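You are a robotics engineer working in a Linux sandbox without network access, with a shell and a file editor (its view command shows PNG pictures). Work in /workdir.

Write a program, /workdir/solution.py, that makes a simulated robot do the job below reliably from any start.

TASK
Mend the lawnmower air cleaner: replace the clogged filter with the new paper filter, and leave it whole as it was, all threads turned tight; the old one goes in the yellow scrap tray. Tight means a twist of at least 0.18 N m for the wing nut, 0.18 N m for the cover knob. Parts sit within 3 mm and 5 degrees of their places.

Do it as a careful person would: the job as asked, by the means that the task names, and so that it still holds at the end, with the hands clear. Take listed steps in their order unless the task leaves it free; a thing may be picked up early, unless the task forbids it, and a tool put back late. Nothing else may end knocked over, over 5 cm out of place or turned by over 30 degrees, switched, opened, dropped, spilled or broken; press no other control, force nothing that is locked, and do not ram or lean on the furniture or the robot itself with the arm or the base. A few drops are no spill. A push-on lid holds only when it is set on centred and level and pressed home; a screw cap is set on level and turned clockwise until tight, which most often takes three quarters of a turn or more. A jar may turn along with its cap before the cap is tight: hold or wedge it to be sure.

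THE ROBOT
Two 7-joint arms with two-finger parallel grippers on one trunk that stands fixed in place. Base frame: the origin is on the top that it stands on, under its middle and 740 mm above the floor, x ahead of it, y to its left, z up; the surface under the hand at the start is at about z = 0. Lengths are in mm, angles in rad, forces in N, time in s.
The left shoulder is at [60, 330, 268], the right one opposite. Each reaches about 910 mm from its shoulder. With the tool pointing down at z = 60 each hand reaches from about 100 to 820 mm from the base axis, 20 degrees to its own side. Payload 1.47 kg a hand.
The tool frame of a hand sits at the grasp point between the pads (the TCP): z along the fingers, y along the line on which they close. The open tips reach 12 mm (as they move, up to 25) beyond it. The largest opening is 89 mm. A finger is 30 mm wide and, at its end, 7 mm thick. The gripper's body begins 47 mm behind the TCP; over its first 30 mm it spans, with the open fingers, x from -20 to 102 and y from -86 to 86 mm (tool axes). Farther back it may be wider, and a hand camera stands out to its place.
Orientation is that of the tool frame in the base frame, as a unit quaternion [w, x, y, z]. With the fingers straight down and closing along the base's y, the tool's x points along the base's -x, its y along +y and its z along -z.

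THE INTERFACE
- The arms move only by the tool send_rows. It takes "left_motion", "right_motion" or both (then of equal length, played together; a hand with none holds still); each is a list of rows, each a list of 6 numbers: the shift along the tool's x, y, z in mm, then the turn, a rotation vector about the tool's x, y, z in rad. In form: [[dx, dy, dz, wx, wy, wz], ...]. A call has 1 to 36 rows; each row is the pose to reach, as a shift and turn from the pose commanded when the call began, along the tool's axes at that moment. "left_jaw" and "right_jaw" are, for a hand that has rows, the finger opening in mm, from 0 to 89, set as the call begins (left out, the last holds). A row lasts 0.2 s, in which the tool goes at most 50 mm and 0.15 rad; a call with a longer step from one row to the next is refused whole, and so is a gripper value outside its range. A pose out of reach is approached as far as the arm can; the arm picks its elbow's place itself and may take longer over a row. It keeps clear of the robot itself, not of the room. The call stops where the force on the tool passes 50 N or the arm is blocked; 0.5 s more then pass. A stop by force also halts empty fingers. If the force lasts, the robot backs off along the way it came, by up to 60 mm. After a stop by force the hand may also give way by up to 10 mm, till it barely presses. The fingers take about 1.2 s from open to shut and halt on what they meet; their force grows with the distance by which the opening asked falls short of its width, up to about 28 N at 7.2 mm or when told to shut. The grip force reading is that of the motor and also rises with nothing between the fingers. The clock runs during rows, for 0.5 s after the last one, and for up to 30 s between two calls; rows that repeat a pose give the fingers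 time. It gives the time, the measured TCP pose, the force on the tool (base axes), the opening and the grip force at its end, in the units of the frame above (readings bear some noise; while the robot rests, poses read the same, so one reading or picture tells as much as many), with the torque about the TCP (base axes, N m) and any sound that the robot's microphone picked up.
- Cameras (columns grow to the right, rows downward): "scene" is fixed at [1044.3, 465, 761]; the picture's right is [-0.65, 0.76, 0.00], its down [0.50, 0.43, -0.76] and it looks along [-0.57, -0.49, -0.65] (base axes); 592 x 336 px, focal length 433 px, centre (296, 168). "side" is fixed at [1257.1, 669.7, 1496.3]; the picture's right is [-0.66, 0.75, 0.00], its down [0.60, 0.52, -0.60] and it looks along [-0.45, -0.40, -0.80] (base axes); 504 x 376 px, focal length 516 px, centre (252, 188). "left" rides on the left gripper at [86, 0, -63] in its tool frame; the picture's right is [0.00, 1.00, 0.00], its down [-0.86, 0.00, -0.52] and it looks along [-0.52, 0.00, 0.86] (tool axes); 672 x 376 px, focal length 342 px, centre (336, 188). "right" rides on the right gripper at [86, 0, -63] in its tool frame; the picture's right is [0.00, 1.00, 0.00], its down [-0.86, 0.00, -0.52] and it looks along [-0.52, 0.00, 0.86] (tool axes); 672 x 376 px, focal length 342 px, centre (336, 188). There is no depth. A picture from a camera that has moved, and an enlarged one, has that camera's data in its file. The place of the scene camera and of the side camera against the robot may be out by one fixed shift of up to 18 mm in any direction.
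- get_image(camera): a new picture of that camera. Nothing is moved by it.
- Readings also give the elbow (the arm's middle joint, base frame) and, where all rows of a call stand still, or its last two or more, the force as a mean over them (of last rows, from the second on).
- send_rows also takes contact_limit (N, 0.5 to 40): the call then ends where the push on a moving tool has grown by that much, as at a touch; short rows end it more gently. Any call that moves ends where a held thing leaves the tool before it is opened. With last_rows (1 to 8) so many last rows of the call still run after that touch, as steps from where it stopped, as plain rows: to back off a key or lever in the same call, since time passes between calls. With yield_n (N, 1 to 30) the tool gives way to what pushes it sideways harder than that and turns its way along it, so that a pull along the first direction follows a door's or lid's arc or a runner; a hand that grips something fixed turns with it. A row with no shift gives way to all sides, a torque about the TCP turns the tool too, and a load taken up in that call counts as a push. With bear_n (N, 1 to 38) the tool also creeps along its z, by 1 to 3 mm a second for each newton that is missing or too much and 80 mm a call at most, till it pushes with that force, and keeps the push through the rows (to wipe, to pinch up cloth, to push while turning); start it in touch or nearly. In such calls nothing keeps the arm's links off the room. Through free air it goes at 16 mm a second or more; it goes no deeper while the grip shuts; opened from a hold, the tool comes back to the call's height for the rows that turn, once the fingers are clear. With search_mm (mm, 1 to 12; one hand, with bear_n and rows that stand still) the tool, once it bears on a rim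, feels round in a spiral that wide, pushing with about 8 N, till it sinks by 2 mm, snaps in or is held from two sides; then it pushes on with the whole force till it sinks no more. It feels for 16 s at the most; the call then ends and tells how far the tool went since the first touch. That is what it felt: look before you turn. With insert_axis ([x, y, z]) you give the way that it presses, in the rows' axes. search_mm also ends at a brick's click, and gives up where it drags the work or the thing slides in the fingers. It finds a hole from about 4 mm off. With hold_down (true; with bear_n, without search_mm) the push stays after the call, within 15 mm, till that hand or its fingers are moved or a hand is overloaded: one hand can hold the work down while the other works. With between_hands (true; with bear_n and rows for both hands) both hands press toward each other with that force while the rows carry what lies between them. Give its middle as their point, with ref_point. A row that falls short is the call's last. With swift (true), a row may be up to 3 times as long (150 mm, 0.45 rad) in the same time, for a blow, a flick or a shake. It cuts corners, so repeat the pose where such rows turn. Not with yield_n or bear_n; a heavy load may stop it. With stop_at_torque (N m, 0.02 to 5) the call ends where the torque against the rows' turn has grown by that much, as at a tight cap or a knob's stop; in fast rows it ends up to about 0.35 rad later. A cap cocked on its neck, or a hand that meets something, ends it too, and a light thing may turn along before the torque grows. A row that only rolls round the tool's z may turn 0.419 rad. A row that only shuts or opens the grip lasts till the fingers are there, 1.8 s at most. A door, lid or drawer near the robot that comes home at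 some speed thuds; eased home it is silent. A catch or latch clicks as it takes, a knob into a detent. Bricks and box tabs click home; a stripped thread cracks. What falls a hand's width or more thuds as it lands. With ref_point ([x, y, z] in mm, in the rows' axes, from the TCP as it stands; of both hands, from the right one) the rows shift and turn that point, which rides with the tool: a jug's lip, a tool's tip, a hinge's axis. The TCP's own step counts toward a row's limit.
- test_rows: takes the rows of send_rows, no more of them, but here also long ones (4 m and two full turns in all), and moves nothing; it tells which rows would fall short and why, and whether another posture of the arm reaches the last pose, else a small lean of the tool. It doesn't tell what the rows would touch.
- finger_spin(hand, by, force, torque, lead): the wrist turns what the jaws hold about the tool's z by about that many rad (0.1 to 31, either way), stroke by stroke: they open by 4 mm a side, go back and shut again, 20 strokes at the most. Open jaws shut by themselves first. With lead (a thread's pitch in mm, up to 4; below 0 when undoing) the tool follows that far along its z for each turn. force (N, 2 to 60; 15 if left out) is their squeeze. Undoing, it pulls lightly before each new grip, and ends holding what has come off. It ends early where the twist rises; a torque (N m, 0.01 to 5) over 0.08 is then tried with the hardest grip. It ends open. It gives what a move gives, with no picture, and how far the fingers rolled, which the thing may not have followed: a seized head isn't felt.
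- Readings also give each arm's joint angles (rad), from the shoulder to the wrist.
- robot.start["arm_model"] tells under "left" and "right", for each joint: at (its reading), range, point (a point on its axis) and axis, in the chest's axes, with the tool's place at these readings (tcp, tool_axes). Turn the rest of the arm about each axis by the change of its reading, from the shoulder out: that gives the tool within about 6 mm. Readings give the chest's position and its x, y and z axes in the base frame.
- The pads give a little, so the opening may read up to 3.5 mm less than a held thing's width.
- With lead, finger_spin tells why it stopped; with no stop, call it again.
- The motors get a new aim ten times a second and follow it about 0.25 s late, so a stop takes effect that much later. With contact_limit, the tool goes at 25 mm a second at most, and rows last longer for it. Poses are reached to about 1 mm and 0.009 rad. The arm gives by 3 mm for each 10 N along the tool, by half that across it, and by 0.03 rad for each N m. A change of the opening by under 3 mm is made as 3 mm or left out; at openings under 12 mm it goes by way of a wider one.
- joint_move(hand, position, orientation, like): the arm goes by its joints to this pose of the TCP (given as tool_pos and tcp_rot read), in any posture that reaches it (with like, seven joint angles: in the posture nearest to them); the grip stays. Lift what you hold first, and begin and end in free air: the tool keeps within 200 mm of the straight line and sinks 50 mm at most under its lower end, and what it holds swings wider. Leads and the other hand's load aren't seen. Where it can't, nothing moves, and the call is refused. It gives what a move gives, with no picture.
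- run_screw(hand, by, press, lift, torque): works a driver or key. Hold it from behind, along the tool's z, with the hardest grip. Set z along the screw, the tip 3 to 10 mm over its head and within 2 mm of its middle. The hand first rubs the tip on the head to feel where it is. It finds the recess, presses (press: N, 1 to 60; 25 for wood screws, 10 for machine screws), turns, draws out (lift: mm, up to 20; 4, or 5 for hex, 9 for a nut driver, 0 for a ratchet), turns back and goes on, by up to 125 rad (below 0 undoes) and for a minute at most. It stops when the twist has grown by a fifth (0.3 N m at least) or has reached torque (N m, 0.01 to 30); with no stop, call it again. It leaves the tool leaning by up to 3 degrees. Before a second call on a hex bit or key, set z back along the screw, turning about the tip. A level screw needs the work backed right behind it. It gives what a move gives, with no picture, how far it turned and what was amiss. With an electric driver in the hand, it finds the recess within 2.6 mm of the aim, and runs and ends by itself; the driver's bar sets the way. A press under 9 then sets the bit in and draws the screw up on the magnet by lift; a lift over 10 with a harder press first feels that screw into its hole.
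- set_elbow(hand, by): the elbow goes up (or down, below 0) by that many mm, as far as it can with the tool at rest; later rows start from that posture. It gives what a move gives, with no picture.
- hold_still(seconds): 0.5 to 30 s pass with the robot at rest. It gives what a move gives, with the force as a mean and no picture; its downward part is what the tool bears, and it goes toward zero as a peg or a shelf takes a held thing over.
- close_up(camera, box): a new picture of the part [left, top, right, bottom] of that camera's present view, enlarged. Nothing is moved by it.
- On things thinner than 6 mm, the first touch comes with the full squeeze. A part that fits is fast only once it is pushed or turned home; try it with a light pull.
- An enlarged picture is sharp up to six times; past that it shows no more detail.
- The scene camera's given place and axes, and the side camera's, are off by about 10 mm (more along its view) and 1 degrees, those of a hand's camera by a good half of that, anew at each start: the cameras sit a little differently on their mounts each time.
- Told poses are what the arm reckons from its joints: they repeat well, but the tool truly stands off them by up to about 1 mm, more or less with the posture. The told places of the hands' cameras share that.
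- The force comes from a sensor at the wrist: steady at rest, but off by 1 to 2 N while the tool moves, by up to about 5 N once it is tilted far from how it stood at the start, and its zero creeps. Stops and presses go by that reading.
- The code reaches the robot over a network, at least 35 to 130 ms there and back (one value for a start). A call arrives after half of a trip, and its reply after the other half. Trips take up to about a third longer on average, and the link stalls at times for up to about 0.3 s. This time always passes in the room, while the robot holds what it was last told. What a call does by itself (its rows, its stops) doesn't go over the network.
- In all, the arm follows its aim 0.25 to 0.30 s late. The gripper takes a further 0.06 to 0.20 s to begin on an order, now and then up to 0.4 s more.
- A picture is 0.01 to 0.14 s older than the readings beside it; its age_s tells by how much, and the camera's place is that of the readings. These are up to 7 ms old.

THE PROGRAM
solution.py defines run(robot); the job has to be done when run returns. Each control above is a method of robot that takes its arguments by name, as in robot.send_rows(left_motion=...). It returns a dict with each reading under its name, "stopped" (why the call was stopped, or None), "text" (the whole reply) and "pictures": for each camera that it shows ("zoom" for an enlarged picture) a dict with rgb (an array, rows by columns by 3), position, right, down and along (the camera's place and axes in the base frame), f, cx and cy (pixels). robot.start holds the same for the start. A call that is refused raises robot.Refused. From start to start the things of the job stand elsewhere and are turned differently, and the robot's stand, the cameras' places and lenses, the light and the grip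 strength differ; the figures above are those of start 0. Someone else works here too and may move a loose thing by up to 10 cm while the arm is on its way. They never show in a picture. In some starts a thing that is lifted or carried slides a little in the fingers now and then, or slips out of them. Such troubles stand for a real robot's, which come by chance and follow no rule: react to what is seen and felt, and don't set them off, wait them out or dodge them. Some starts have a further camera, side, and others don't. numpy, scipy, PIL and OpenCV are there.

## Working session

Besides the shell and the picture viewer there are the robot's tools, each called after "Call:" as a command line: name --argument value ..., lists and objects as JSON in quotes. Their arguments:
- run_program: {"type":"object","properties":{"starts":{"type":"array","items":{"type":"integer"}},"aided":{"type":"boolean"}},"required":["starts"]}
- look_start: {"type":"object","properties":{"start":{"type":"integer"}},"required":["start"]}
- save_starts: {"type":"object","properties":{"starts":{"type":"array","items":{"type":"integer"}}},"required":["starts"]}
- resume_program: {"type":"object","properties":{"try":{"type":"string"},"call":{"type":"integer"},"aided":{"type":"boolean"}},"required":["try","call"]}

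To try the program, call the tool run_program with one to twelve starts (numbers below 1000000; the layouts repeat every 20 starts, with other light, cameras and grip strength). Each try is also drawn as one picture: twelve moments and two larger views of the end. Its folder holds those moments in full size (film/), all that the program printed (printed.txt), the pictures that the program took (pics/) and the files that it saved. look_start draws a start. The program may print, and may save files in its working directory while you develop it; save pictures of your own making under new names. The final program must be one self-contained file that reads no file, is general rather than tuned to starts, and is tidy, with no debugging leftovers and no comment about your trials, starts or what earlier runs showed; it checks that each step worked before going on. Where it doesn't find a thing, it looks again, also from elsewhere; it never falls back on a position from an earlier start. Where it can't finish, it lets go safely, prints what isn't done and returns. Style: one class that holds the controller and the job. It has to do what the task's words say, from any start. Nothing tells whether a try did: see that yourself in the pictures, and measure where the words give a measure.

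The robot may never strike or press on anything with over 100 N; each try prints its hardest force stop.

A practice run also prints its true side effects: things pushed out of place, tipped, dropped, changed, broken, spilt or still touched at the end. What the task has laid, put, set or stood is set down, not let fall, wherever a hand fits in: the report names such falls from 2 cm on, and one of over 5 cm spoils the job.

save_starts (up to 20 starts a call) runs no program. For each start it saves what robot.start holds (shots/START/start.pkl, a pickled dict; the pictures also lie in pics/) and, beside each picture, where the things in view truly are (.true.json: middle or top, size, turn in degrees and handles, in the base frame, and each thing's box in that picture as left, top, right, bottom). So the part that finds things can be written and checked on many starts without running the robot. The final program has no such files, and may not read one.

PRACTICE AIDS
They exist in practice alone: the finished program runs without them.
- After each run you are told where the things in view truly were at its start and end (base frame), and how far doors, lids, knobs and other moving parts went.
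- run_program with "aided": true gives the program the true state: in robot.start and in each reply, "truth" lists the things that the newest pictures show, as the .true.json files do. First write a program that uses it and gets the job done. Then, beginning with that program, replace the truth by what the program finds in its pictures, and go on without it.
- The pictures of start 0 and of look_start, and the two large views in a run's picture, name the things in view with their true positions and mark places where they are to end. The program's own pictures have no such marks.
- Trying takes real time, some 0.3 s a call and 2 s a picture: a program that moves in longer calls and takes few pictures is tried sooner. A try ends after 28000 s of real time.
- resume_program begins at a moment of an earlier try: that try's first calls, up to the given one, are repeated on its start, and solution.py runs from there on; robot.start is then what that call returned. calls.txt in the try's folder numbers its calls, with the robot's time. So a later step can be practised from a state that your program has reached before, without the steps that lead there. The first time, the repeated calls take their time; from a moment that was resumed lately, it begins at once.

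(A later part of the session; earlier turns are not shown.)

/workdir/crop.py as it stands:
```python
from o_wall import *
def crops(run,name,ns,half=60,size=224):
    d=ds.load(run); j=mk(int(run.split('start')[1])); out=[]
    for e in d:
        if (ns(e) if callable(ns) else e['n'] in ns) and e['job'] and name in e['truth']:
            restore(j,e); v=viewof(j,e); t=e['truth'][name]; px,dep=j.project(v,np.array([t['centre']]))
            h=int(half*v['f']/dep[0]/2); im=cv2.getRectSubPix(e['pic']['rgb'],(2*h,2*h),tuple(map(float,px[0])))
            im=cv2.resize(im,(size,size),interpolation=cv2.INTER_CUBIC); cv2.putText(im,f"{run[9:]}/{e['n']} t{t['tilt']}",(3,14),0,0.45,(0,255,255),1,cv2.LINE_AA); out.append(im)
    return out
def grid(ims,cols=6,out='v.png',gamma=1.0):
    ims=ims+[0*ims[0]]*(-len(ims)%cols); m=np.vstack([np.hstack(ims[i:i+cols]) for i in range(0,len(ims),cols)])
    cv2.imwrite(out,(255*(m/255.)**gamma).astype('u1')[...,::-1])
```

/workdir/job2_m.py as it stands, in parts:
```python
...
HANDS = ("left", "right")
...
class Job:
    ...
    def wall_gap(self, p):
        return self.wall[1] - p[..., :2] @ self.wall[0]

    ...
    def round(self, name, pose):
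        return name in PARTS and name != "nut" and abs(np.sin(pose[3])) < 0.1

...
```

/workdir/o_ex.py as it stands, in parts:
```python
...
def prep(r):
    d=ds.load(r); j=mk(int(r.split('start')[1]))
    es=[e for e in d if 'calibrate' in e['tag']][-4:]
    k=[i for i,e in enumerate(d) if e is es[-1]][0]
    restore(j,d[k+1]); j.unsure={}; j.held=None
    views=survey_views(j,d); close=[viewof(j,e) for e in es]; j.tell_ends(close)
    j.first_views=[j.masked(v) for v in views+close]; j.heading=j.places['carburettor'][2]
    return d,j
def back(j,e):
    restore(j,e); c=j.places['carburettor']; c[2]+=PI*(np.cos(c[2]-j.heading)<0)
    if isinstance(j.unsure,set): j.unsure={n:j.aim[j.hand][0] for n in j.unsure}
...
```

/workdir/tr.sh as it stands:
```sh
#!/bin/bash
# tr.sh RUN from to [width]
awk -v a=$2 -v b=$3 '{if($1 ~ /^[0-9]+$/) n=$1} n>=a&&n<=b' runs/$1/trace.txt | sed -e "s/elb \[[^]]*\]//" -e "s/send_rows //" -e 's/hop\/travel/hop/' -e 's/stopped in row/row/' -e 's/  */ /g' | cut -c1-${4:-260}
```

Call:
run_program --starts '[202,203,205,211,214,218]' --aided true

```text
start 202: the program ran to its end; ended at 812 s after 378 calls; force stops 1, the hardest at 50 N; side effects: none; picture: runs/054_start202/film.png
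truly, at the start (base frame, mm): mower carburettor middle [151.0, 113.0, 84.0], turned -151.0 degrees; paper filter middle [235.0, -147.0, 26.0], turned 63.0 degrees; air filter cover middle [151.0, 113.0, 113.0], turned -151.0 degrees; cover knob middle [151.0, 113.0, 163.0], turned -151.0 degrees; yellow scrap tray top [301.0, -21.0, 4.0], turned -38.0 degrees; leaflet middle [537.0, -75.0, 133.0], turned -137.0 degrees; yellow scrap tray middle [301.0, -21.0, 18.0], turned -38.0 degrees; pliers middle [211.0, 355.0, 8.0], turned -137.0 degrees
truly, at the end (base frame, mm): mower carburettor middle [151.0, 113.0, 84.0], turned -151.0 degrees; paper filter middle [150.0, -263.0, 27.0], turned -107.0 degrees; air filter cover middle [400.0, 111.0, 41.0], turned -113.0 degrees; wing nut middle [340.0, 280.0, 7.0], turned -121.0 degrees; cover knob middle [310.0, 190.0, 10.0], turned 58.0 degrees; clogged filter middle [303.0, -23.0, 30.0], turned 157.0 degrees; yellow scrap tray top [301.0, -21.0, 4.0], turned -38.0 degrees; leaflet middle [537.0, -75.0, 133.0], turned -137.0 degrees; yellow scrap tray middle [301.0, -21.0, 18.0], turned -38.0 degrees

 c115 nut: 90P 90 0
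 c227 new filter: {c361 stopped in row 3 (left hand): the force on the t} {c363 stopped in row 1 (left hand): the arm was blocke} {c365 stopped in row 1 (left hand): the arm was blocke} {c367 stopped in row 1 (left hand): the arm was blocke} {c369 stopped in row 1 (left hand): the arm was blocke} {c371 stopped in row 1 (left hand): the arm was blocke} {c373 stopped in row 1 (left hand): the arm was blocke} {c375 stopped in row 1 (left hand): the arm was blocke} {c377 stopped in row 1 (left hand): the arm was blocke}Not done: fit the new filter, fit the nut, fit the cover, fit the knob.
main left calls 378 sim 811.7 cpu 153

start 203: the program ran to its end; ended at 1310 s after 610 calls; force stops 0; side effects: none; picture: runs/054_start203/film.png
truly, at the start (base frame, mm): mower carburettor middle [427.0, 38.0, 84.0], turned -110.0 degrees; paper filter middle [487.0, -270.0, 26.0], turned -158.0 degrees; air filter cover middle [427.0, 38.0, 113.0], turned -110.0 degrees; cover knob middle [427.0, 38.0, 163.0], turned -110.0 degrees; yellow scrap tray top [458.0, 270.0, 4.0], turned -90.0 degrees
truly, at the end (base frame, mm): mower carburettor middle [412.0, 40.0, 84.0], turned -99.0 degrees; paper filter middle [412.0, 40.0, 104.0], turned -78.0 degrees; air filter cover middle [412.0, 40.0, 113.0], turned -108.0 degrees; cover knob middle [412.0, 40.0, 164.0], turned 109.0 degrees; clogged filter middle [459.0, 270.0, 30.0], turned -131.0 degrees; yellow scrap tray top [458.0, 270.0, 4.0], turned -90.0 degrees; leaflet middle [686.0, 178.0, 133.0], turned -95.0 degrees; yellow scrap tray middle [458.0, 270.0, 18.0], turned -90.0 degrees; pliers middle [148.0, 250.0, 8.0], turned -92.0 degrees

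 c114 nut: [stud 144 t0] {c130 the nut slipped out of the fingers}
 c191 nut: 131 131 131 0
 c357 knob: 90 90 180 90 0
 c477 knob: 180 180 90 0The new filter is fitted, both threads are tight and the old filter is in the tray.
main right calls 610 sim 1310.0 cpu 81

start 205: the program ran to its end; ended at 511 s after 329 calls; force stops 0; side effects: ac nut is still touched; picture: runs/054_start205/film.png
truly, at the start (base frame, mm): mower carburettor middle [605.0, -64.0, 84.0], turned -160.0 degrees; paper filter middle [408.0, 71.0, 26.0], turned 61.0 degrees; air filter cover middle [605.0, -64.0, 113.0], turned -160.0 degrees; cover knob middle [605.0, -64.0, 163.0], turned -160.0 degrees; yellow scrap tray top [820.0, -108.0, 4.0], turned 180.0 degrees; leaflet middle [704.0, -318.0, 133.0], turned 170.0 degrees
truly, at the end (base frame, mm): mower carburettor middle [605.0, -64.0, 84.0], turned -160.0 degrees; paper filter middle [408.0, 71.0, 26.0], turned 61.0 degrees; air filter cover middle [330.0, -41.0, 41.0], turned -137.0 degrees; wing nut middle [301.0, -182.0, 42.0], turned 109.0 degrees; cover knob middle [420.0, -120.0, 10.0], turned 45.0 degrees; clogged filter middle [605.0, -64.0, 104.0], turned -160.0 degrees; yellow scrap tray top [820.0, -108.0, 4.0], turned 180.0 degrees; leaflet middle [704.0, -318.0, 133.0], turned 170.0 degrees

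 c135 nut: 0(!est 180 d19 c161) {c173 stopped in row 5 (right hand): the arm was block} 180 {c209 stopped in row 2 (right hand): the arm was block} {c216 stopped in row 1 (right hand): the arm was block} {c223 stopped in row 1 (right hand): the arm was block} {c230 stopped in row 1 (right hand): the arm was block} {c237 stopped in row 1 (right hand): the arm was block} {c244 stopped in row 1 (right hand): the arm was block} {c251 stopped in row 1 (right hand): the arm was block} {c258 stopped in row 1 (right hand): the arm was block}Not done: take off the nut, put the old filter in the tray, fit the new filter, fit the nut, fit the cover, fit the knob.
  at call 265 recover/recover/set_down/hop/travel  {c265 stopped in row 1 (right hand): the arm was block} {c272 stopped in row 1 (right hand): the arm was block} {c279 stopped in row 1 (right hand): the arm was block} {c286 stopped in row 1 (right hand): the arm was block} {c293 stopped in row 1 (right hand): the arm was block} {c300 stopped in row 2 (right hand): the arm was block} {c307 stopped in row 2 (right hand): the arm was block} {c314 stopped in row 2 (right hand): the arm was block} {c321 stopped in row 2 (right hand): the arm was block} {c328 stopped in row 2 (right hand): the arm was block}The hand could not be put away.
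main right calls 329 sim 511.1 cpu 37

start 211: the program ran to its end; ended at 2168 s after 1001 calls; force stops 0; side effects: ac cover on the floor; picture: runs/054_start211/film.png
truly, at the start (base frame, mm): mower carburettor middle [153.0, -97.0, 84.0], turned -104.0 degrees; paper filter middle [283.0, -300.0, 26.0], turned 61.0 degrees; air filter cover middle [153.0, -97.0, 113.0], turned -104.0 degrees; cover knob middle [153.0, -97.0, 163.0], turned -104.0 degrees; yellow scrap tray top [258.0, 220.0, 4.0], turned -90.0 degrees; leaflet middle [485.0, 45.0, 133.0], turned -97.0 degrees; yellow scrap tray middle [258.0, 220.0, 18.0], turned -90.0 degrees
truly, at the end (base frame, mm): mower carburettor middle [153.0, -97.0, 84.0], turned -104.0 degrees; paper filter middle [283.0, -300.0, 26.0], turned 61.0 degrees; air filter cover middle [579.0, 810.0, -701.0], turned 170.0 degrees; cover knob middle [289.0, -170.0, 10.0], turned -51.0 degrees; clogged filter middle [153.0, -97.0, 104.0], turned -104.0 degrees; yellow scrap tray top [254.0, 220.0, 4.0], turned -91.0 degrees; yellow scrap tray middle [254.0, 220.0, 18.0], turned -91.0 degrees; leaflet middle [486.0, 45.0, 133.0], turned -97.0 degrees; pliers middle [-52.0, 200.0, 8.0], turned -92.0 degrees

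 c64 cover: {c262 the cover is nowhere to be seen} {c479 the cover is nowhere to be seen} {c609 stopped in row 4 (left hand): the arm was blocke} {c786 the cover is nowhere to be seen} {c978 the cover is nowhere to be seen}CRASH 1001 KeyError('cap') [('examine', 879), ('look_around', 835), ('look', 486), ('order', 1445)]
main right calls 1001 sim 2168.3 cpu 578

start 214: the program ran to its end; ended at 902 s after 394 calls; force stops 0; side effects: none; picture: runs/054_start214/film.png
truly, at the start (base frame, mm): mower carburettor middle [198.0, 15.0, 84.0], turned -101.0 degrees; paper filter middle [169.0, -169.0, 26.0], turned -51.0 degrees; air filter cover middle [198.0, 15.0, 113.0], turned -101.0 degrees; cover knob middle [198.0, 15.0, 163.0], turned -101.0 degrees; yellow scrap tray top [258.0, 220.0, 4.0], turned -90.0 degrees; leaflet middle [504.0, 34.0, 133.0], turned -89.0 degrees
truly, at the end (base frame, mm): mower carburettor middle [198.0, 15.0, 84.0], turned -101.0 degrees; paper filter middle [198.0, 15.0, 104.0], turned -51.0 degrees; air filter cover middle [198.0, 14.0, 113.0], turned -100.0 degrees; cover knob middle [198.0, 15.0, 164.0], turned 74.0 degrees; clogged filter middle [260.0, 220.0, 30.0], turned -51.0 degrees; yellow scrap tray top [258.0, 220.0, 4.0], turned -90.0 degrees; yellow scrap tray middle [258.0, 220.0, 18.0], turned -90.0 degrees; leaflet middle [504.0, 34.0, 133.0], turned -89.0 degrees; pliers middle [-52.0, 200.0, 8.0], turned -92.0 degrees

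 c130 old filter: [stud 104 t0]
 c190 nut: 0
 c303 knob: 0
 c332 knob: 0The new filter is fitted, both threads are tight and the old filter is in the tray.
main left calls 394 sim 902.4 cpu 57

start 218: the program ran to its end; ended at 1613 s after 603 calls; force stops 0; side effects: none; picture: runs/054_start218/film.png
truly, at the start (base frame, mm): mower carburettor middle [218.0, -23.0, 84.0], turned -90.0 degrees; paper filter middle [267.0, -190.0, 26.0], turned 154.0 degrees; air filter cover middle [218.0, -23.0, 113.0], turned -90.0 degrees; cover knob middle [218.0, -23.0, 163.0], turned -90.0 degrees; yellow scrap tray top [358.0, 170.0, 4.0], turned -90.0 degrees; leaflet middle [554.0, 15.0, 133.0], turned -83.0 degrees; yellow scrap tray middle [358.0, 170.0, 18.0], turned -90.0 degrees
truly, at the end (base frame, mm): mower carburettor middle [198.0, -12.0, 84.0], turned -73.0 degrees; paper filter middle [267.0, -190.0, 26.0], turned 154.0 degrees; air filter cover middle [370.0, -131.0, 41.0], turned -5.0 degrees; wing nut middle [145.0, 11.0, 18.0], turned 149.0 degrees; cover knob middle [350.0, 10.0, 10.0], turned 9.0 degrees; clogged filter middle [198.0, -12.0, 104.0], turned -73.0 degrees; yellow scrap tray top [358.0, 170.0, 4.0], turned -90.0 degrees; yellow scrap tray middle [358.0, 170.0, 18.0], turned -90.0 degrees; leaflet middle [554.0, 15.0, 133.0], turned -83.0 degrees

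 c50 knob: [stud 168 t0] {c62 the knob slipped out of the fingers}
 c143 nut: 131P<74> {c223 no way of reaching the nut was found} 131P {c236 the fingers touched something on the way to the } 131P {c249 no way of reaching the nut was found} 131<180>(!est 180 d453 c429) {c431 no way of reaching the nut was found} 131(!est 180 d454 c440) {c442 no way of reaching the nut was found} 131(!est 180 d453 c451) {c453 no way of reaching the nut was found} 131(!est 131 d453 c462) {c464 no way of reaching the nut was found} 131P<49> {c515 no way of reaching the nut was found} 131<85>(!est 180 d409 c600) {c602 no way of reaching the nut was found}Not done: take off the nut, put the old filter in the tray, fit the new filter, fit the nut, fit the cover, fit the knob.
main left calls 603 sim 1612.9 cpu 525
```

```bash
cd /workdir && ./tr.sh 054_start202 225 232 250; echo ...; ./tr.sh 054_start202 345 366 330 | grep -v "NOTE"
```

```text
225 533.3 l pick/lift/<genexpr>/slide [ 235.4 -147.3 62.7] lean 0.01 q [ 0.1 0.7 -1.4] F [0.2, -0.2, -1.3] Tz -0.03 w 56.0 new filter in-hand [-1. -0. 28.] tilt 0 yaw 63.0 
226 537.3 l view_carburettor/look_at_stud/hop [217.5 24.7 245.8] lean 0.0 q [-0.1 1.2 -0.6] F [0.2, 0.1, -1.3] Tz -0.02 w 56.0 new filter in-hand [-0. -0. 27.] tilt 0 yaw 105.0 
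227 538.9 l view_carburettor/look_at_stud/hop [206.7 137.2 246.3] lean 0.0 q [-0.1 1.3 -0.2] F [0.3, -0.3, -0.9] Tz -0.02 w 76.0 new filter in-hand [306. 169. 219.] tilt 90 yaw -99.0 ['heard: thud']
TROUBLE slip
228 540.7 l recover/jaws [206.7 137.1 246.2] lean 0.0 q [-0.1 1.3 -0.2] F [0.1, 0.1, -0.7] Tz -0.01 w 0.0 new filter in-hand [358. 187. 219.] tilt 90 yaw -106.0 
229 545.2 hold_still l recover [206.7 137.1 246.2] lean 0.0 q [-0.1 1.3 -0.2] F [0.1, -0.1, -0.6] Tz -0.02 w 0.0 new filter in-hand [358. 187. 219.] tilt 90 yaw -106.0 
230 546.8 l recover/jaws [206.7 137.1 246.2] lean 0.0 q [-0.1 1.3 -0.2] F [0.2, -0.1, -0.6] Tz -0.02 w 45.6 None 
231 get_image fit/examine/examine/look taken
 NOTE new filter 0.12 0.11 d[ 9.6 580.4] h275/-106.0 tip0.2 z0 | 0.11 0.10 d[ 5.6 586.9] h295/-106.0 tip1.6 z0 | 0.11 0.07 d[ -0.9 552.1] h189/-106.0 tip0.2 z0 | 0.10 0.10 d[ 5.2 573. ] h114/-106.0 tip1.6 z0
 NOTE new filter 0.09 0.07 d[ 25.9 540.7] h247/-106.0 tip0.2 z0 | 0.08 0.07 d[ 23.3 533.4] h66/-106.0 tip0.2 z0 | 0.08 0.07 d[ 40.7 546.5] h93/-106.0 tip1.6 z0 | 0.03 0.07 d[ 40.8 548.2] h256/-106.0 tip0.2 z0
 NOTE new filter 0.14 0.02 d[223.2 424.7] h302/-106.0 tip1.6 z0 | 0.11 0.00 d[252.4 386.9] h212/-106.0 tip0.2 z0 | 0.10 0.02 d[242.7 432.4] h291/-106.0 tip1.6 z0 | 0.10 0.01 d[247.1 388.1] h273/-106.0 tip0.2 z0
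 NOTE new filter 0.07 0.02 d[163. 422.6] h83/-106.0 tip0.2 z0 | 0.06 0.02 d[166.7 424.2] h127/-106.0 tip0.2 z0 | 0.06 0.02 d[160.1 430.8] h0/-106.0 tip0.0 z0 | 0.06 0.03 d[167.7 427.4] h218/-106.0 tip0.2 z0
232 550.2 l view_carburettor/look_at_stud/hop [146.8 123.2 228.1] lean 0.01 q [ 0. 1.3 -0. ] F [0.2, 0.0, -1.1] Tz -0.02 w 45.6 None 
...
345 test_rows examine/look_around/first_in_reach/reaches every row is in reach
346 751.1 l examine/look_around/hop [306.7 5.9 160.7] lean 0.0 q [0.1 0.9 2.2] F [0.6, -0.2, -1.1] Tz -0.02 w 88.8 None 
347 get_image examine/examine/look_around/look taken
348 test_rows examine/look_around/first_in_reach/reaches every row is in reach
349 760.4 l examine/look_around/hop [266.6 13.4 160.5] lean 0.0 q [0.1 0.9 2. ] F [0.4, 0.2, -0.7] Tz -0.04 w 88.8 None 
350 get_image examine/examine/look_around/look taken
351 test_rows examine/look_around/first_in_reach/reaches every row is in reach
352 765.8 l examine/look_around/hop [244.2 -41.8 160. ] lean 0.01 q [ 0. 0.9 -0.7] F [0.2, -0.2, -1.0] Tz -0.02 w 88.8 None 
353 get_image examine/examine/look_around/look taken
354 test_rows examine/look_around/first_in_reach/reaches every row is in reach
355 769.1 l examine/look_around/hop [222.3 -4.7 160.8] lean 0.0 q [ 0. 0.9 -2.3] F [-0.1, -0.1, -0.7] Tz -0.03 w 88.8 None 
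356 get_image examine/examine/look_around/look taken
357 test_rows sightings/<genexpr>/tour/reaches every row is in reach
358 785.0 l <genexpr>/tour/hop [ 380.2 -119.1 320.9] lean 0.07 q [-0.1 1.3 1.5] F [-39.5, 4.5, -0.3] Tz -1.75 w 87.6 None 
359 785.8 l <genexpr>/tour/hop [ 380.4 -122.4 320.9] lean 0.08 q [-0.1 1.3 1.6] F [-43.6, 4.9, -0.2] Tz -2.21 w 87.6 None 
360 get_image sightings/<genexpr>/tour/look taken
361 788.7 l use/stow/hop [ 381.6 -118.6 337.7] lean 0.09 q [-0.1 1.4 1.6] F [-0.6, 0.9, -0.5] Tz -0.03 w 88.8 None row 3 (left hand): the force on the tool passed its limit at 50 N (the readings are from after the stop) (hand on the other arm); the comma 
TROUBLE row 3 (left hand): the force on the tool passed its limit at 50 N (the readings are from after the stop) (hand on the other arm); the commanded pose is now the measured one
362 get_image fit/examine/examine/look taken
363 791.5 l view_carburettor/look_at_stud/hop [ 381.2 -119.2 337.9] lean 0.07 q [-0.1 1.4 1.6] F [0.2, -0.2, -0.6] Tz -0.06 w 88.8 None row 1 (left hand): the arm was blocked (hand on the other arm); the commanded pose is now the measured one 
TROUBLE row 1 (left hand): the arm was blocked (hand on the other arm); the commanded pose is now the measured one
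364 get_image fit/examine/examine/look taken
365 794.3 l view_carburettor/look_at_stud/hop [ 381.2 -119.2 337.9] lean 0.07 q [-0.1 1.4 1.6] F [0.4, -0.2, -0.5] Tz -0.06 w 88.8 None row 1 (left hand): the arm was blocked (hand on the other arm); the commanded pose is now the measured one 
TROUBLE row 1 (left hand): the arm was blocked (hand on the other arm); the commanded pose is now the measured one
366 get_image fit/examine/examine/look taken
```

```bash
cd /workdir && ./tr.sh 054_start205 133 216 300 | grep -v "test_rows.*every row" | awk '/NOTE/{if(c++<1)print;next}{c=0;print}'
```

```text
133 309.9 r fetch/unscrew/lift/travel [604.6 -64.5 210.4] lean 0.0 q [ 0.8 1.5 -2. ] F [-0.3, -0.4, 0.0] Tz 0.02 w 15.2 nut in-hand [ 0. 1. 19.] tilt 0 yaw -83.0 
134 312.3 r remove/set_down/hop [510.4 50.1 221.7] lean 0.0 q [ 0.8 1.5 -2.1] F [-0.1, -0.7, 0.2] Tz 0.02 w 15.2 nut in-hand [ 0. -0. 20.] tilt 0 yaw -64.0 
135 313.9 r remove/set_down/hop [510.3 49.4 111.7] lean 0.0 q [ 0.9 1.2 -2.2] F [-0.3, -0.4, 0.5] Tz 0.02 w 35.1 nut ['heard: thud']
TROUBLE slip
136 315.3 r recover/jaws [510.1 49.9 111.7] lean 0.0 q [ 0.9 1.2 -2.2] F [-0.2, -0.5, 0.3] Tz 0.01 w 0.0 nut 
137 319.9 hold_still r recover [510.2 49.9 111.7] lean 0.0 q [ 0.9 1.2 -2.2] F [-0.1, -0.6, 0.2] Tz 0.01 w 0.0 nut 
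138 321.4 r recover/jaws [510.2 49.9 111.7] lean 0.0 q [ 0.9 1.2 -2.2] F [0.1, -0.6, 0.2] Tz 0.01 w 45.9 None 
139 324.4 r recover [510.4 50.3 171.8] lean 0.0 q [ 0.8 1.4 -2.1] F [0.2, -0.3, 0.8] Tz 0.02 w 45.9 None 
140 get_image fetch/examine/examine/look taken
 NOTE nut 0.57 0.35 d[-1.2 17.8] h30/-64.0 tip0.0 z0 | 0.41 0.29 d[-2.9 19.2] h28/-64.0 tip3.1 z0 | 0.40 0.26 d[ 1.1 19.2] h27/-64.0 tip2.3 z0 | 0.38 0.25 d[-4.8 18.1] h194/-64.0 tip2.3 z0
141 328.3 r view_carburettor/look_at_stud/hop [556. -12.6 227.9] lean 0.0 q [ 0.8 1.5 -1.7] F [-0.1, -0.5, -0.1] Tz 0.02 w 45.9 None 
142 329.9 r view_carburettor/look_at_stud/hop [600.6 -75.3 228. ] lean 0.01 q [ 0.9 1.6 -1.3] F [0.0, 0.0, 0.1] Tz 0.03 w 45.9 None 
143 get_image on_stud/view_carburettor/look_at_stud/look taken
 NOTE carburettor 0.59 0.36 d[-0.8 0.4] h200/-160.0 tip0.0 z0 | 0.59 0.37 d[-0.8 0.4] h200/-160.0 tip0.0 z0
144 332.5 r view_carburettor/look_at_stud/hop [596.1 -65.5 228.5] lean 0.0 q [ 1. 1.6 -0.3] F [-0.1, -0.3, 0.0] Tz 0.0 w 45.9 None 
145 334.1 r view_carburettor/look_at_stud/hop [593.1 -59.1 228. ] lean 0.0 q [1.1 1.7 0.3] F [-0.1, -0.3, 0.4] Tz 0.01 w 45.9 None 
146 get_image on_stud/view_carburettor/look_at_stud/look taken
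 NOTE carburettor 0.58 0.34 d[-0.6 0.2] h200/-160.0 tip0.0 z0 | 0.58 0.34 d[-0.6 0.2] h200/-160.0 tip0.0 z0
147 get_image fetch/examine/examine/look taken
149 337.4 r examine/look_around/hop [528.4 63. 137.9] lean 0.0 q [1.2 1.5 0.4] F [0.2, -0.4, 0.2] Tz 0.02 w 88.8 None 
150 338.2 r examine/look_around/hop [528. 62.3 120.2] lean 0.0 q [1.2 1.5 0.4] F [0.3, -0.5, 0.8] Tz 0.02 w 88.8 None 
151 get_image examine/examine/look_around/look taken
153 340.7 r examine/look_around/hop [516.5 66.4 120.2] lean 0.0 q [ 1.2 1.4 -0.6] F [0.1, -0.5, 0.7] Tz 0.01 w 88.8 None 
154 343.0 r examine/look_around/hop [503.6 69.3 120.2] lean 0.0 q [ 1.1 1.4 -1.6] F [-0.4, -0.5, 0.1] Tz 0.02 w 88.8 None 
155 346.0 r examine/look_around/hop [490.9 73.1 120.1] lean 0.0 q [ 0.9 1.3 -2.6] F [-0.2, -0.5, 0.0] Tz 0.04 w 88.8 None 
156 346.8 r examine/look_around/hop [490.2 73.9 119.9] lean 0.0 q [ 0.9 1.3 -2.7] F [0.3, -0.1, 0.2] Tz 0.02 w 88.8 None 
157 get_image examine/examine/look_around/look taken
159 349.9 r examine/look_around/hop [505.3 82. 120.3] lean 0.0 q [ 1. 1.4 -1.7] F [-0.2, -0.7, 0.1] Tz 0.02 w 88.8 None 
160 351.4 r examine/look_around/hop [514.4 86.8 119.4] lean 0.0 q [ 1.1 1.4 -1.1] F [-0.1, -0.1, 0.3] Tz 0.01 w 88.8 None 
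161 get_image examine/examine/look_around/look taken
 NOTE nut 0.31 0.21 d[-7. 20.2] h11/-64.0 tip0.0 z0 | 0.31 0.34 d[-2.9 19.2] h15/-64.0 tip3.1 z0 | 0.27 0.20 d[-2.7 18.7] h186/-64.0 tip2.3 z0 | 0.27 0.20 d[-4.6 18.4] h15/-64.0 tip2.3 z0 | 0.27 0.16 d[-0.2 18.5] h3/-64.0 tip-1.6 z0 | 0.25 0.14 d[-0.4 13.9] h-3/-64.0 tip1.6 z0 | 0.26 0.14 d[-1.4 18.
163 358.2 r fetch/pick/hop [507.1 68.5 69.8] lean 0.0 q [ 1.1 1.3 -1.7] F [-0.2, -0.1, 0.6] Tz 0.03 w 35.9 None 
164 359.0 r remove/fetch/pick/travel [507. 68.6 70.2] lean 0.0 q [ 1.1 1.3 -1.7] F [-0.2, -0.1, 0.5] Tz 0.03 w 35.9 None 
165 362.8 r remove/fetch/pick/slide [507.4 68.9 25.1] lean 0.0 q [ 1.2 1.2 -1.7] F [-0.1, -0.6, 0.8] Tz 0.02 w 35.9 None 
166 364.5 r fetch/pick/shut/jaws [507.5 69. 25.3] lean 0.0 q [ 1.2 1.2 -1.7] F [0.0, -0.5, 0.8] Tz 0.01 w 15.9 None 
 MOVED nut [510. 50. 202.] [508. 69. 7.]
167 365.5 r pick/lift/<genexpr>/slide [506.7 69.8 35.7] lean 0.0 q [ 1.2 1.2 -1.7] F [0.1, -0.1, 0.0] Tz 0.02 w 15.9 nut in-hand [ 0. 0. 18.] tilt 180 yaw 105.0 
169 368.3 r fetch/set_down/hop [417.3 -58.1 52.1] lean 0.43 q [ 1.4 1.2 -2.4] F [0.8, -1.3, -1.6] Tz 0.05 w 15.9 nut in-hand [ 0. -0. 18.] tilt 155 yaw 112.0 
170 370.6 r fetch/set_down/hop [ 314.7 -205. 52.9] lean 0.95 q [ 1.3 1.6 -3. ] F [1.4, -2.1, -2.5] Tz 0.14 w 15.9 nut in-hand [-0. 0. 18.] tilt 126 yaw 105.0 
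171 374.9 r remove/fetch/set_down/slide [ 315.1 -204.4 28.8] lean 0.94 q [ 1.3 1.6 -3. ] F [1.7, -2.4, -1.9] Tz 0.13 w 15.9 nut in-hand [ 0. -0. 18.] tilt 126 yaw 105.0 row 19 (right hand): the force on the tool changed by as much as was asked; the commanded pose now lies on the row's line, as far a
172 376.3 r remove/fetch/set_down/jaws [ 315.1 -204.4 28.7] lean 0.94 q [ 1.3 1.6 -3. ] F [1.5, -2.7, -2.1] Tz 0.13 w 45.5 nut in-hand [-2. -0. 34.] tilt 180 yaw 105.0 
173 378.1 r remove/fetch/set_down/travel [ 322.3 -252.4 72. ] lean 0.97 q [ 1.1 1.7 -3. ] F [1.8, -1.9, -2.2] Tz 0.17 w 45.5 None row 5 (right hand): the arm was blocked (hand on something outside); the commanded pose is now the measured one ['the right wrist leant on something, up to 55 N']
TROUBLE row 5 (right hand): the arm was blocked (hand on something outside); the commanded pose is now the measured one
174 379.4 r recover [ 317.1 -251.2 76.1] lean 0.99 q [ 1.1 1.7 -3. ] F [2.3, -2.7, -2.4] Tz 0.19 w 45.5 None row 2 (right hand): the arm was blocked (hand on something outside); the commanded pose is now the measured one ['the right wrist leant on something, up to 56 N']
177 380.6 set_elbow r pick/hop/mind_elbow [ 317.1 -251.4 75.9] lean 0.98 q [ 1.1 1.8 -3.1] F [2.0, -2.3, -2.4] Tz 0.18 w 45.5 None ['the right wrist leant on something, up to 40 N']
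178 383.3 r fetch/pick/hop [ 310.6 -193.7 76.2] lean 0.06 q [ 1.2 1.2 -2.2] F [-0.1, -0.2, 0.2] Tz 0.02 w 53.6 None ['the right wrist leant on something, up to 18 N']
179 384.3 r fetch/pick/hop [ 309.6 -189.6 69.4] lean 0.0 q [ 1.2 1.2 -2.2] F [0.1, -0.7, 0.3] Tz 0.01 w 53.6 None 
180 get_image fetch/pick/locate/look taken
 NOTE nut 0.18 0.07 d[ -4.7 -13.9] h130/105.0 tip1.6 z0 | 0.18 0.07 d[ -4.9 -13.7] h130/105.0 tip1.6 z0
182 387.6 r examine/look_around/hop [ 310.1 -170.3 119.6] lean 0.01 q [ 1.1 1.4 -1.8] F [-0.1, -0.8, 0.2] Tz 0.02 w 88.8 None 
183 get_image examine/examine/look_around/look taken
185 389.9 r examine/look_around/hop [ 312.5 -183.1 119.6] lean 0.01 q [ 1.1 1.5 -0.9] F [0.1, -0.4, 0.0] Tz 0.01 w 88.8 None 
186 392.1 r examine/look_around/hop [ 314. -197. 119.2] lean 0.01 q [1.2 1.6 0. ] F [-0.2, -0.3, 0.3] Tz 0.03 w 88.8 None 
187 394.1 r examine/look_around/hop [ 314.8 -208.7 119.9] lean 0.0 q [1.2 1.6 0.8] F [-0.2, -0.4, 0.2] Tz 0.01 w 88.8 None 
188 get_image examine/examine/look_around/look taken
190 396.5 r examine/look_around/hop [ 306. -202.4 159.4] lean 0.0 q [0.9 1.5 0.1] F [-0.1, -0.2, 0.3] Tz 0.02 w 88.8 None 
191 398.7 r examine/look_around/hop [ 295. -194.2 159.6] lean 0.0 q [ 0.8 1.3 -0.8] F [-0.3, -0.5, 0.0] Tz 0.02 w 88.8 None 
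192 400.9 r examine/look_around/hop [ 282.2 -187.1 159.6] lean 0.0 q [ 0.7 1.2 -1.6] F [-0.2, -0.2, 0.3] Tz 0.0 w 88.8 None 
193 403.0 r examine/look_around/hop [ 270.6 -179.6 159.3] lean 0.0 q [ 0.5 1.1 -2.5] F [0.0, -0.2, 0.4] Tz 0.02 w 88.8 None 
194 404.0 r examine/look_around/hop [ 268.3 -178.5 159.7] lean 0.0 q [ 0.5 1.1 -2.7] F [0.0, -0.1, 0.2] Tz 0.01 w 88.8 None 
195 get_image examine/examine/look_around/look taken
 NOTE nut 0.37 0.30 d[-0.6 0.1] h14/105.0 tip3.1 z0 | 0.37 0.30 d[-0.6 0.1] h15/105.0 tip3.1 z0 | 0.34 0.21 d[-0.6 -0.5] h16/105.0 tip0.0 z0 | 0.33 0.16 d[-0.6 -0.7] h-3/105.0 tip-1.6 z0 | 0.33 0.16 d[-0.4 -0.6] h-3/105.0 tip-1.6 z0 | 0.32 0.21 d[-1.6 4.6] h14/105.0 tip0.0 z0 | 0.32 0.18 d[-0.3 -0.3
197 412.1 r fetch/pick/hop [ 305.6 -178.8 159.8] lean 0.0 q [ 0.6 1.1 -1.8] F [0.2, -0.6, 0.4] Tz 0.01 w 35.5 None 
198 413.6 r fetch/pick/hop [ 308. -179. 70.1] lean 0.0 q [ 0.7 0.7 -1.8] F [-0.4, -0.4, 0.2] Tz 0.01 w 35.5 None 
199 414.4 r remove/fetch/pick/travel [ 308.1 -179.1 70.2] lean 0.01 q [ 0.7 0.7 -1.8] F [-0.5, -0.5, 0.1] Tz 0.01 w 35.5 None 
200 418.1 r remove/fetch/pick/slide [ 306.9 -178.7 24.9] lean 0.01 q [ 0.7 0.5 -1.8] F [-0.4, -0.2, -0.1] Tz 0.02 w 35.5 None 
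201 419.5 r fetch/pick/shut/jaws [ 307. -178.7 25.4] lean 0.01 q [ 0.7 0.5 -1.8] F [-0.8, -1.0, 2.6] Tz 0.03 w 15.9 None 
202 420.5 r pick/lift/<genexpr>/slide [ 306.9 -178.9 35. ] lean 0.01 q [ 0.7 0.5 -1.8] F [0.1, -0.5, 0.0] Tz 0.01 w 15.9 nut in-hand [-0. 0. 18.] tilt 180 yaw 105.0 
204 422.0 set_elbow r set_down/hop/mind_elbow [ 306.9 -179. 34.9] lean 0.01 q [ 1. 0.7 -2. ] F [-0.3, -0.2, 0.2] Tz 0.01 w 15.9 nut in-hand [ 0. 0. 19.] tilt 180 yaw 105.0 
205 424.1 r fetch/set_down/hop [ 312.6 -199.9 53.2] lean 0.78 q [ 1. 1. -2.6] F [1.7, -2.0, -1.6] Tz 0.15 w 15.9 nut in-hand [ 0. 1. 19.] tilt 135 yaw 102.0 
206 425.0 set_elbow r set_down/hop/mind_elbow [ 312.3 -199.6 53.1] lean 0.78 q [ 1. 1. -2.6] F [1.6, -1.7, -1.7] Tz 0.15 w 15.9 nut in-hand [ 0. 0. 18.] tilt 135 yaw 103.0 ['right hand out of reach, approached as far as the arm can: row 1']
207 425.9 set_elbow r set_down/hop/mind_elbow [ 312.4 -199.6 53.1] lean 0.78 q [ 1. 1. -2.6] F [1.7, -1.7, -1.6] Tz 0.16 w 15.9 nut in-hand [ 0. -0. 18.] tilt 135 yaw 103.0 ['right hand out of reach, approached as far as the arm can: row 1']
208 426.8 set_elbow r set_down/hop/mind_elbow [ 312.3 -199.6 53.1] lean 0.78 q [ 1. 1. -2.6] F [1.6, -1.7, -1.6] Tz 0.15 w 15.9 nut in-hand [ 0. 0. 18.] tilt 135 yaw 103.0 ['right hand out of reach, approached as far as the arm can: row 1']
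209 428.7 r fetch/set_down/hop [ 311.6 -190.5 52.4] lean 0.9 q [ 1. 1. -2.7] F [1.7, -2.1, -1.9] Tz 0.18 w 15.9 nut in-hand [-0. 0. 18.] tilt 128 yaw 106.0 row 2 (right hand): the arm was blocked (forearm on something outside); the commanded pose is now the measured one ['the right forearm leant on 
TROUBLE row 2 (right hand): the arm was blocked (forearm on something outside); the commanded pose is now the measured one
210 429.5 r recover/jaws [ 311.5 -190.5 52.4] lean 0.9 q [ 1. 1. -2.7] F [1.7, -2.0, -1.9] Tz 0.17 w 15.9 nut in-hand [-0. 0. 18.] tilt 128 yaw 106.0 
213 430.8 set_elbow r set_down/hop/mind_elbow [ 311.6 -190.5 52.4] lean 0.9 q [ 1. 1. -2.7] F [1.6, -2.2, -1.9] Tz 0.16 w 15.9 nut in-hand [-0. 0. 18.] tilt 128 yaw 106.0 ['right hand out of reach, approached as far as the arm can: row 1']
214 431.7 set_elbow r set_down/hop/mind_elbow [ 311.6 -190.5 52.4] lean 0.9 q [ 1. 1. -2.7] F [1.6, -2.0, -1.9] Tz 0.17 w 15.9 nut in-hand [-0. 0. 18.] tilt 128 yaw 106.0 ['right hand out of reach, approached as far as the arm can: row 1']
215 432.6 set_elbow r set_down/hop/mind_elbow [ 311.6 -190.5 52.4] lean 0.9 q [ 1. 1. -2.7] F [1.8, -2.0, -1.9] Tz 0.17 w 15.9 nut in-hand [-0. 0. 18.] tilt 128 yaw 106.0 ['right hand out of reach, approached as far as the arm can: row 1']
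216 433.5 r recover/set_down/hop [ 311.1 -193.9 52.7] lean 0.91 q [ 1. 1. -2.7] F [1.7, -1.5, -2.2] Tz 0.18 w 15.9 nut in-hand [-0. -0. 19.] tilt 128 yaw 107.0 row 1 (right hand): the arm was blocked (forearm on something outside); the commanded pose is now the measured one ['the right forearm leant
TROUBLE row 1 (right hand): the arm was blocked (forearm on something outside); the commanded pose is now the measured one
```

```bash
cd /workdir && grep "NOTE wall" runs/054_start205/trace.txt runs/054_start202/trace.txt; cat > t_w.py <<'EOF'
from o_ex import *
import re
def fk(j,hand,q):
    m={k:np.array(v) for k,v in j.robot.start['arm_model'][hand].items()}
    pts=list(m['point'].copy())+[m['tcp']]; out=[]
    for i in range(8):
        p=pts[i]
        for k in range(min(i,7)-1,-1,-1):
            S=Rotation.from_rotvec(m['axis'][k]*(q[k]-m['at'][k])).as_matrix(); p=m['point'][k]+S@(p-m['point'][k])
        out.append(p+j.state['chest position'])
    return np.array(out)
for run,ns in (('054_start205',(161,180,195)),('054_start202',(356,360,362))):
    d,j=prep(run)
    for e in d:
        if e['n'] in ns:
            back(j,e)
            for h in HANDS:
                P=fk(j,h,np.array(j.state[h+'_joint angles'])); print(run,e['n'],h,np.round(P[[1,3,4,5,6,7]]).tolist(),np.round(j.wall_gap(P)))
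EOF
python t_w.py; grep -E "^(170|171|172|173|174|205|209) " runs/054_start205/trace.txt | cut -c1-170; grep stow runs/054_start202/trace.txt | cut -c1-170
```

```text
runs/054_start205/trace.txt:   NOTE wall (array([-0.00103861, -0.99999946]), np.float64(476.78215103192736))
runs/054_start205/trace.txt:   NOTE wall (array([ 0.00515405, -0.99998672]), np.float64(477.9713884109343))
runs/054_start202/trace.txt:   NOTE wall (array([ 0.71559414, -0.6985163 ]), np.float64(578.9470139144356))
runs/054_start202/trace.txt:   NOTE wall (array([ 0.70695923, -0.7072543 ]), np.float64(579.8916614089524))
054_start205 161 left [[60.0, 330.0, 268.0], [97.0, 368.0, 561.0], [335.0, 612.0, 647.0], [335.0, 612.0, 647.0], [388.0, 666.0, 550.0], [388.0, 666.0, 400.0]] [ 808.  808.  808.  846. 1088. 1088. 1142. 1142.]
054_start205 161 right [[60.0, -330.0, 268.0], [115.0, -60.0, 380.0], [440.0, 72.0, 366.0], [440.0, 72.0, 366.0], [515.0, 86.0, 269.0], [515.0, 86.0, 119.0]] [148. 148. 414. 418. 548. 548. 561. 562.]
054_start205 180 left [[60.0, 330.0, 268.0], [97.0, 368.0, 561.0], [335.0, 612.0, 647.0], [335.0, 612.0, 647.0], [388.0, 667.0, 550.0], [388.0, 666.0, 400.0]] [ 808.  808.  808.  846. 1088. 1088. 1143. 1142.]
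054_start205 180 right [[60.0, -330.0, 268.0], [-96.0, -128.0, 421.0], [237.0, -166.0, 317.0], [237.0, -166.0, 317.0], [309.0, -190.0, 220.0], [309.0, -190.0, 70.0]] [148. 148. 316. 351. 311. 311. 286. 287.]
054_start205 195 left [[60.0, 330.0, 268.0], [97.0, 368.0, 561.0], [335.0, 612.0, 647.0], [335.0, 612.0, 647.0], [388.0, 667.0, 550.0], [388.0, 666.0, 400.0]] [ 808.  808.  808.  846. 1088. 1088. 1143. 1142.]
054_start205 195 right [[60.0, -330.0, 268.0], [-127.0, -303.0, 498.0], [194.0, -196.0, 406.0], [194.0, -196.0, 406.0], [268.0, -179.0, 309.0], [268.0, -179.0, 159.0]] [148. 148. 145. 175. 281. 281. 297. 298.]
054_start202 356 left [[60.0, 330.0, 268.0], [46.0, 344.0, 565.0], [187.0, 63.0, 407.0], [187.0, 63.0, 407.0], [222.0, -4.0, 311.0], [222.0, -5.0, 161.0]] [771. 771. 839. 791. 493. 493. 420. 420.]
054_start202 356 right [[60.0, -330.0, 268.0], [77.0, -475.0, 527.0], [321.0, -253.0, 647.0], [321.0, -253.0, 647.0], [373.0, -197.0, 550.0], [373.0, -197.0, 400.0]] [304. 304. 195. 190. 174. 174. 177. 177.]
054_start202 360 left [[60.0, 330.0, 268.0], [126.0, 242.0, 545.0], [321.0, -50.0, 562.0], [321.0, -50.0, 562.0], [369.0, -117.0, 471.0], [380.0, -123.0, 321.0]] [771. 771. 712. 662. 318. 318. 236. 224.]
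054_start202 360 right [[60.0, -330.0, 268.0], [75.0, -476.0, 527.0], [328.0, -265.0, 647.0], [328.0, -265.0, 647.0], [384.0, -208.0, 553.0], [389.0, -205.0, 403.0]] [304. 304. 197. 190. 161. 161. 161. 160.]
054_start202 362 left [[60.0, 330.0, 268.0], [127.0, 240.0, 544.0], [320.0, -52.0, 580.0], [320.0, -52.0, 580.0], [369.0, -117.0, 487.0], [381.0, -119.0, 338.0]] [771. 771. 710. 659. 317. 317. 237. 226.]
054_start202 362 right [[60.0, -330.0, 268.0], [75.0, -481.0, 524.0], [328.0, -277.0, 657.0], [328.0, -277.0, 657.0], [385.0, -216.0, 566.0], [390.0, -204.0, 417.0]] [304. 304. 194. 186. 152. 152. 155. 160.]
170 370.6 send_rows r fetch/set_down/hop/travel [ 314.7 -205.    52.9] lean 0.95 q [ 1.3  1.6 -3. ] elb [ 165. -194.  511.] F [1.4, -2.1, -2.5] Tz 0.14 w 15.9 nut  in-han
171 374.9 send_rows r remove/fetch/set_down/slide [ 315.1 -204.4   28.8] lean 0.94 q [ 1.3  1.6 -3. ] elb [ 187. -184.  495.] F [1.7, -2.4, -1.9] Tz 0.13 w 15.9 nut  in-h
172 376.3 send_rows r remove/fetch/set_down/jaws [ 315.1 -204.4   28.7] lean 0.94 q [ 1.3  1.6 -3. ] elb [ 187. -184.  495.] F [1.5, -2.7, -2.1] Tz 0.13 w 45.5 nut  in-ha
173 378.1 send_rows r remove/fetch/set_down/travel [ 322.3 -252.4   72. ] lean 0.97 q [ 1.1  1.7 -3. ] elb [ 189. -209.  508.] F [1.8, -1.9, -2.2] Tz 0.17 w 45.5 None  st
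174 379.4 send_rows r recover [ 317.1 -251.2   76.1] lean 0.99 q [ 1.1  1.7 -3. ] elb [ 189. -211.  509.] F [2.3, -2.7, -2.4] Tz 0.19 w 45.5 None  stopped in row 2 (right
205 424.1 send_rows r fetch/set_down/hop/travel [ 312.6 -199.9   53.2] lean 0.78 q [ 1.   1.  -2.6] elb [ 108. -325.  562.] F [1.7, -2.0, -1.6] Tz 0.15 w 15.9 nut  in-han
209 428.7 send_rows r fetch/set_down/hop/travel [ 311.6 -190.5   52.4] lean 0.9 q [ 1.   1.  -2.7] elb [ 132. -354.  556.] F [1.7, -2.1, -1.9] Tz 0.18 w 15.9 nut  in-hand
5 23.3 send_rows r use/stow/hop/travel [ 373.1 -198.3  400. ] lean 0.0 q [0.3 1.7 1.6] elb [ -33. -231.  533.] F [-0.2, 0.2, 0.4] Tz 0.0 w 88.8 None   
258 602.6 send_rows l use/stow/hop/travel [387.5 668.1 398.9] lean 0.01 q [-0.6  1.8 -1.6] elb [ 29. 487. 519.] F [-0.3, -0.4, -0.6] Tz -0.01 w 88.8 None   
259 603.8 set_elbow l <genexpr>/tour/use/stow [388.3 667.5 398.3] lean 0.0 q [-0.2  1.6 -1.8] elb [ 60. 415. 553.] F [0.4, -0.4, -0.5] Tz -0.02 w 88.8 None   ['left hand 
328 721.6 send_rows r use/stow/hop/travel [375.7 106.7 399.6] lean 0.0 q [ 0.3  1.7 -2.3] elb [ 100. -192.  529.] F [-0.4, -0.8, 0.7] Tz 0.01 w 88.8 None   
329 723.9 send_rows r use/stow/hop/travel [ 372.4 -197.3  399.9] lean 0.0 q [-0.4  1.7 -1.6] elb [  76. -474.  528.] F [-0.3, -0.6, 1.0] Tz -0.01 w 88.8 None   
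361 788.7 send_rows l use/stow/hop/travel [ 381.6 -118.6  337.7] lean 0.09 q [-0.1  1.4  1.6] elb [127. 240. 544.] F [-0.6, 0.9, -0.5] Tz -0.03 w 88.8 None  stopped in ro
```

View /workdir/runs/054_start205/film.png

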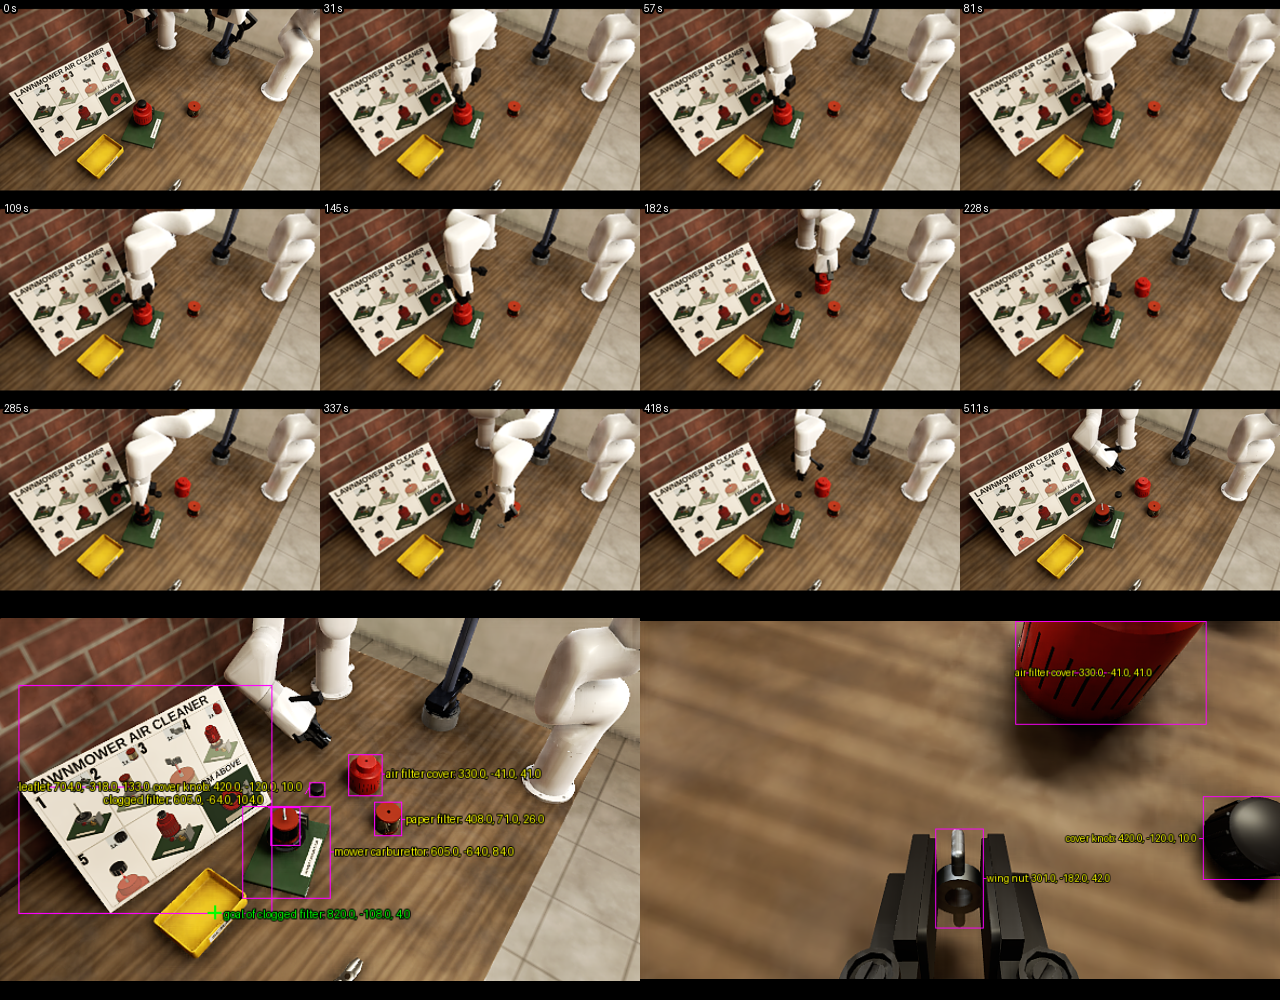

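```bash
cd /workdir && grep -n -B4 "MOVED carb" runs/054_start203/trace.txt | cut -c1-330 | sed -e "s/elb \[[^]]*\]//" -e "s/send_rows //"; echo; grep -n -B4 "MOVED carb" runs/054_start218/trace.txt | cut -c1-330 | sed -e "s/elb \[[^]]*\]//" -e "s/send_rows //"
```

```text
158-127 333.5 r remove/fetch/unscrew/travel [428.5  38.4 207.4] lean 0.0 q [-0.2  1.1  2. ]  F [-0.6, 0.4, -0.1] Tz 0.02 w 45.6 None   
159-128 336.4 r remove/fetch/unscrew/slide [427.6  37.8 156.1] lean 0.0 q [-0.2  1.   2. ]  F [-0.7, 0.2, 0.5] Tz 0.02 w 45.6 None   
160-129 337.9 r fetch/unscrew/shut/jaws [427.3  37.3 155.9] lean 0.0 q [-0.2  1.   2. ]  F [-2.6, -1.1, 0.5] Tz 0.02 w 15.9 None   
161-130 341.7 r remove/fetch/unscrew [429.2  40.1 161.1] lean 0.01 q [-0.5  1.1 -0.2]  F [-0.6, 0.2, 0.0] Tz 0.02 w 0.0 nut  in-hand [ -4. -17.  17.] tilt 0 yaw -113.0 stopped in row 13 (right hand): the held thing left the tool; the commanded pose is now the measured one 
162:   MOVED carburettor [427.  38.  84.] [412.  40.  84.]
163-   MOVED old filter [427.  38. 104.] [411.  40. 104.]
164-TROUBLE the nut slipped out of the fingers
165-131 343.4 r recover/jaws [436.7  37.4 164.4] lean 0.01 q [-0.5  1.1 -0.2]  F [9.8, -2.1, 5.3] Tz 0.06 w 44.4 None   
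166:   MOVED carburettor [412.  40.  84.] [405.  41.  88.]
167-   MOVED old filter [411.  40. 104.] [404.  41. 108.]
168-132 346.4 r recover [428.5  39.3 220.6] lean 0.01 q [-0.4  1.2 -0.3]  F [-0.3, 0.4, -0.1] Tz 0.01 w 45.9 None   
169:   MOVED carburettor [405.  41.  88.] [411.  40.  84.]

83-59 168.9 l remove/fetch/unscrew/travel [218.2 -23.  207.9] lean 0.0 q [ 0.   1.  -2.3]  F [-0.3, -0.4, 0.2] Tz 0.0 w 48.3 None   
84-60 170.7 l remove/fetch/unscrew/slide [218.  -23.4 180.7] lean 0.0 q [ 0.   0.9 -2.3]  F [-0.6, -0.3, 0.3] Tz 0.0 w 48.3 None   
85-61 172.1 l fetch/unscrew/shut/jaws [218.6 -22.9 180.5] lean 0.0 q [ 0.   0.9 -2.3]  F [0.0, 2.5, 1.2] Tz 0.02 w 33.1 None   
86-62 177.2 l remove/fetch/unscrew [225.1 -23.2 180.1] lean 0.01 q [0.1 0.9 1.6]  F [7.3, -0.3, -4.2] Tz -0.05 w 0.0 knob  in-hand [-19. -24.  11.] tilt 1 yaw 32.0 stopped in row 21 (left hand): the held thing left the tool; the commanded pose is now the measured one 
87:   MOVED carburettor [218. -23.  84.] [197. -12.  85.]
88-   MOVED cover [218. -23. 113.] [196. -13. 114.]
89-TROUBLE the knob slipped out of the fingers
90-63 179.3 l recover/jaws [229.6 -23.6 182.9] lean 0.02 q [0.1 0.9 1.6]  F [9.7, 0.6, 1.3] Tz -0.14 w 46.0 None   
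91:   MOVED carburettor [197. -12.  85.] [193. -14.  88.]
92-   MOVED cover [196. -13. 114.] [191. -15. 117.]
93-64 180.6 l recover [229.3 -21.5 187.9] lean 0.02 q [0.1 1.  1.6]  F [9.3, 3.8, 2.4] Tz -0.21 w 46.5 None  stopped in row 2 (left hand): the force on the tool changed by as much as was asked; the commanded pose now lies on the row's line, as far along as th 
94-65 184.2 l view_carburettor/look_at_stud/hop/travel [209.1 -13.5 226.2] lean 0.01 q [ 0.1  1.1 -0.1]  F [-0.5, -0.5, 0.2] Tz -0.02 w 46.5 None   
95:   MOVED carburettor [193. -14.  88.] [198. -12.  84.]
```

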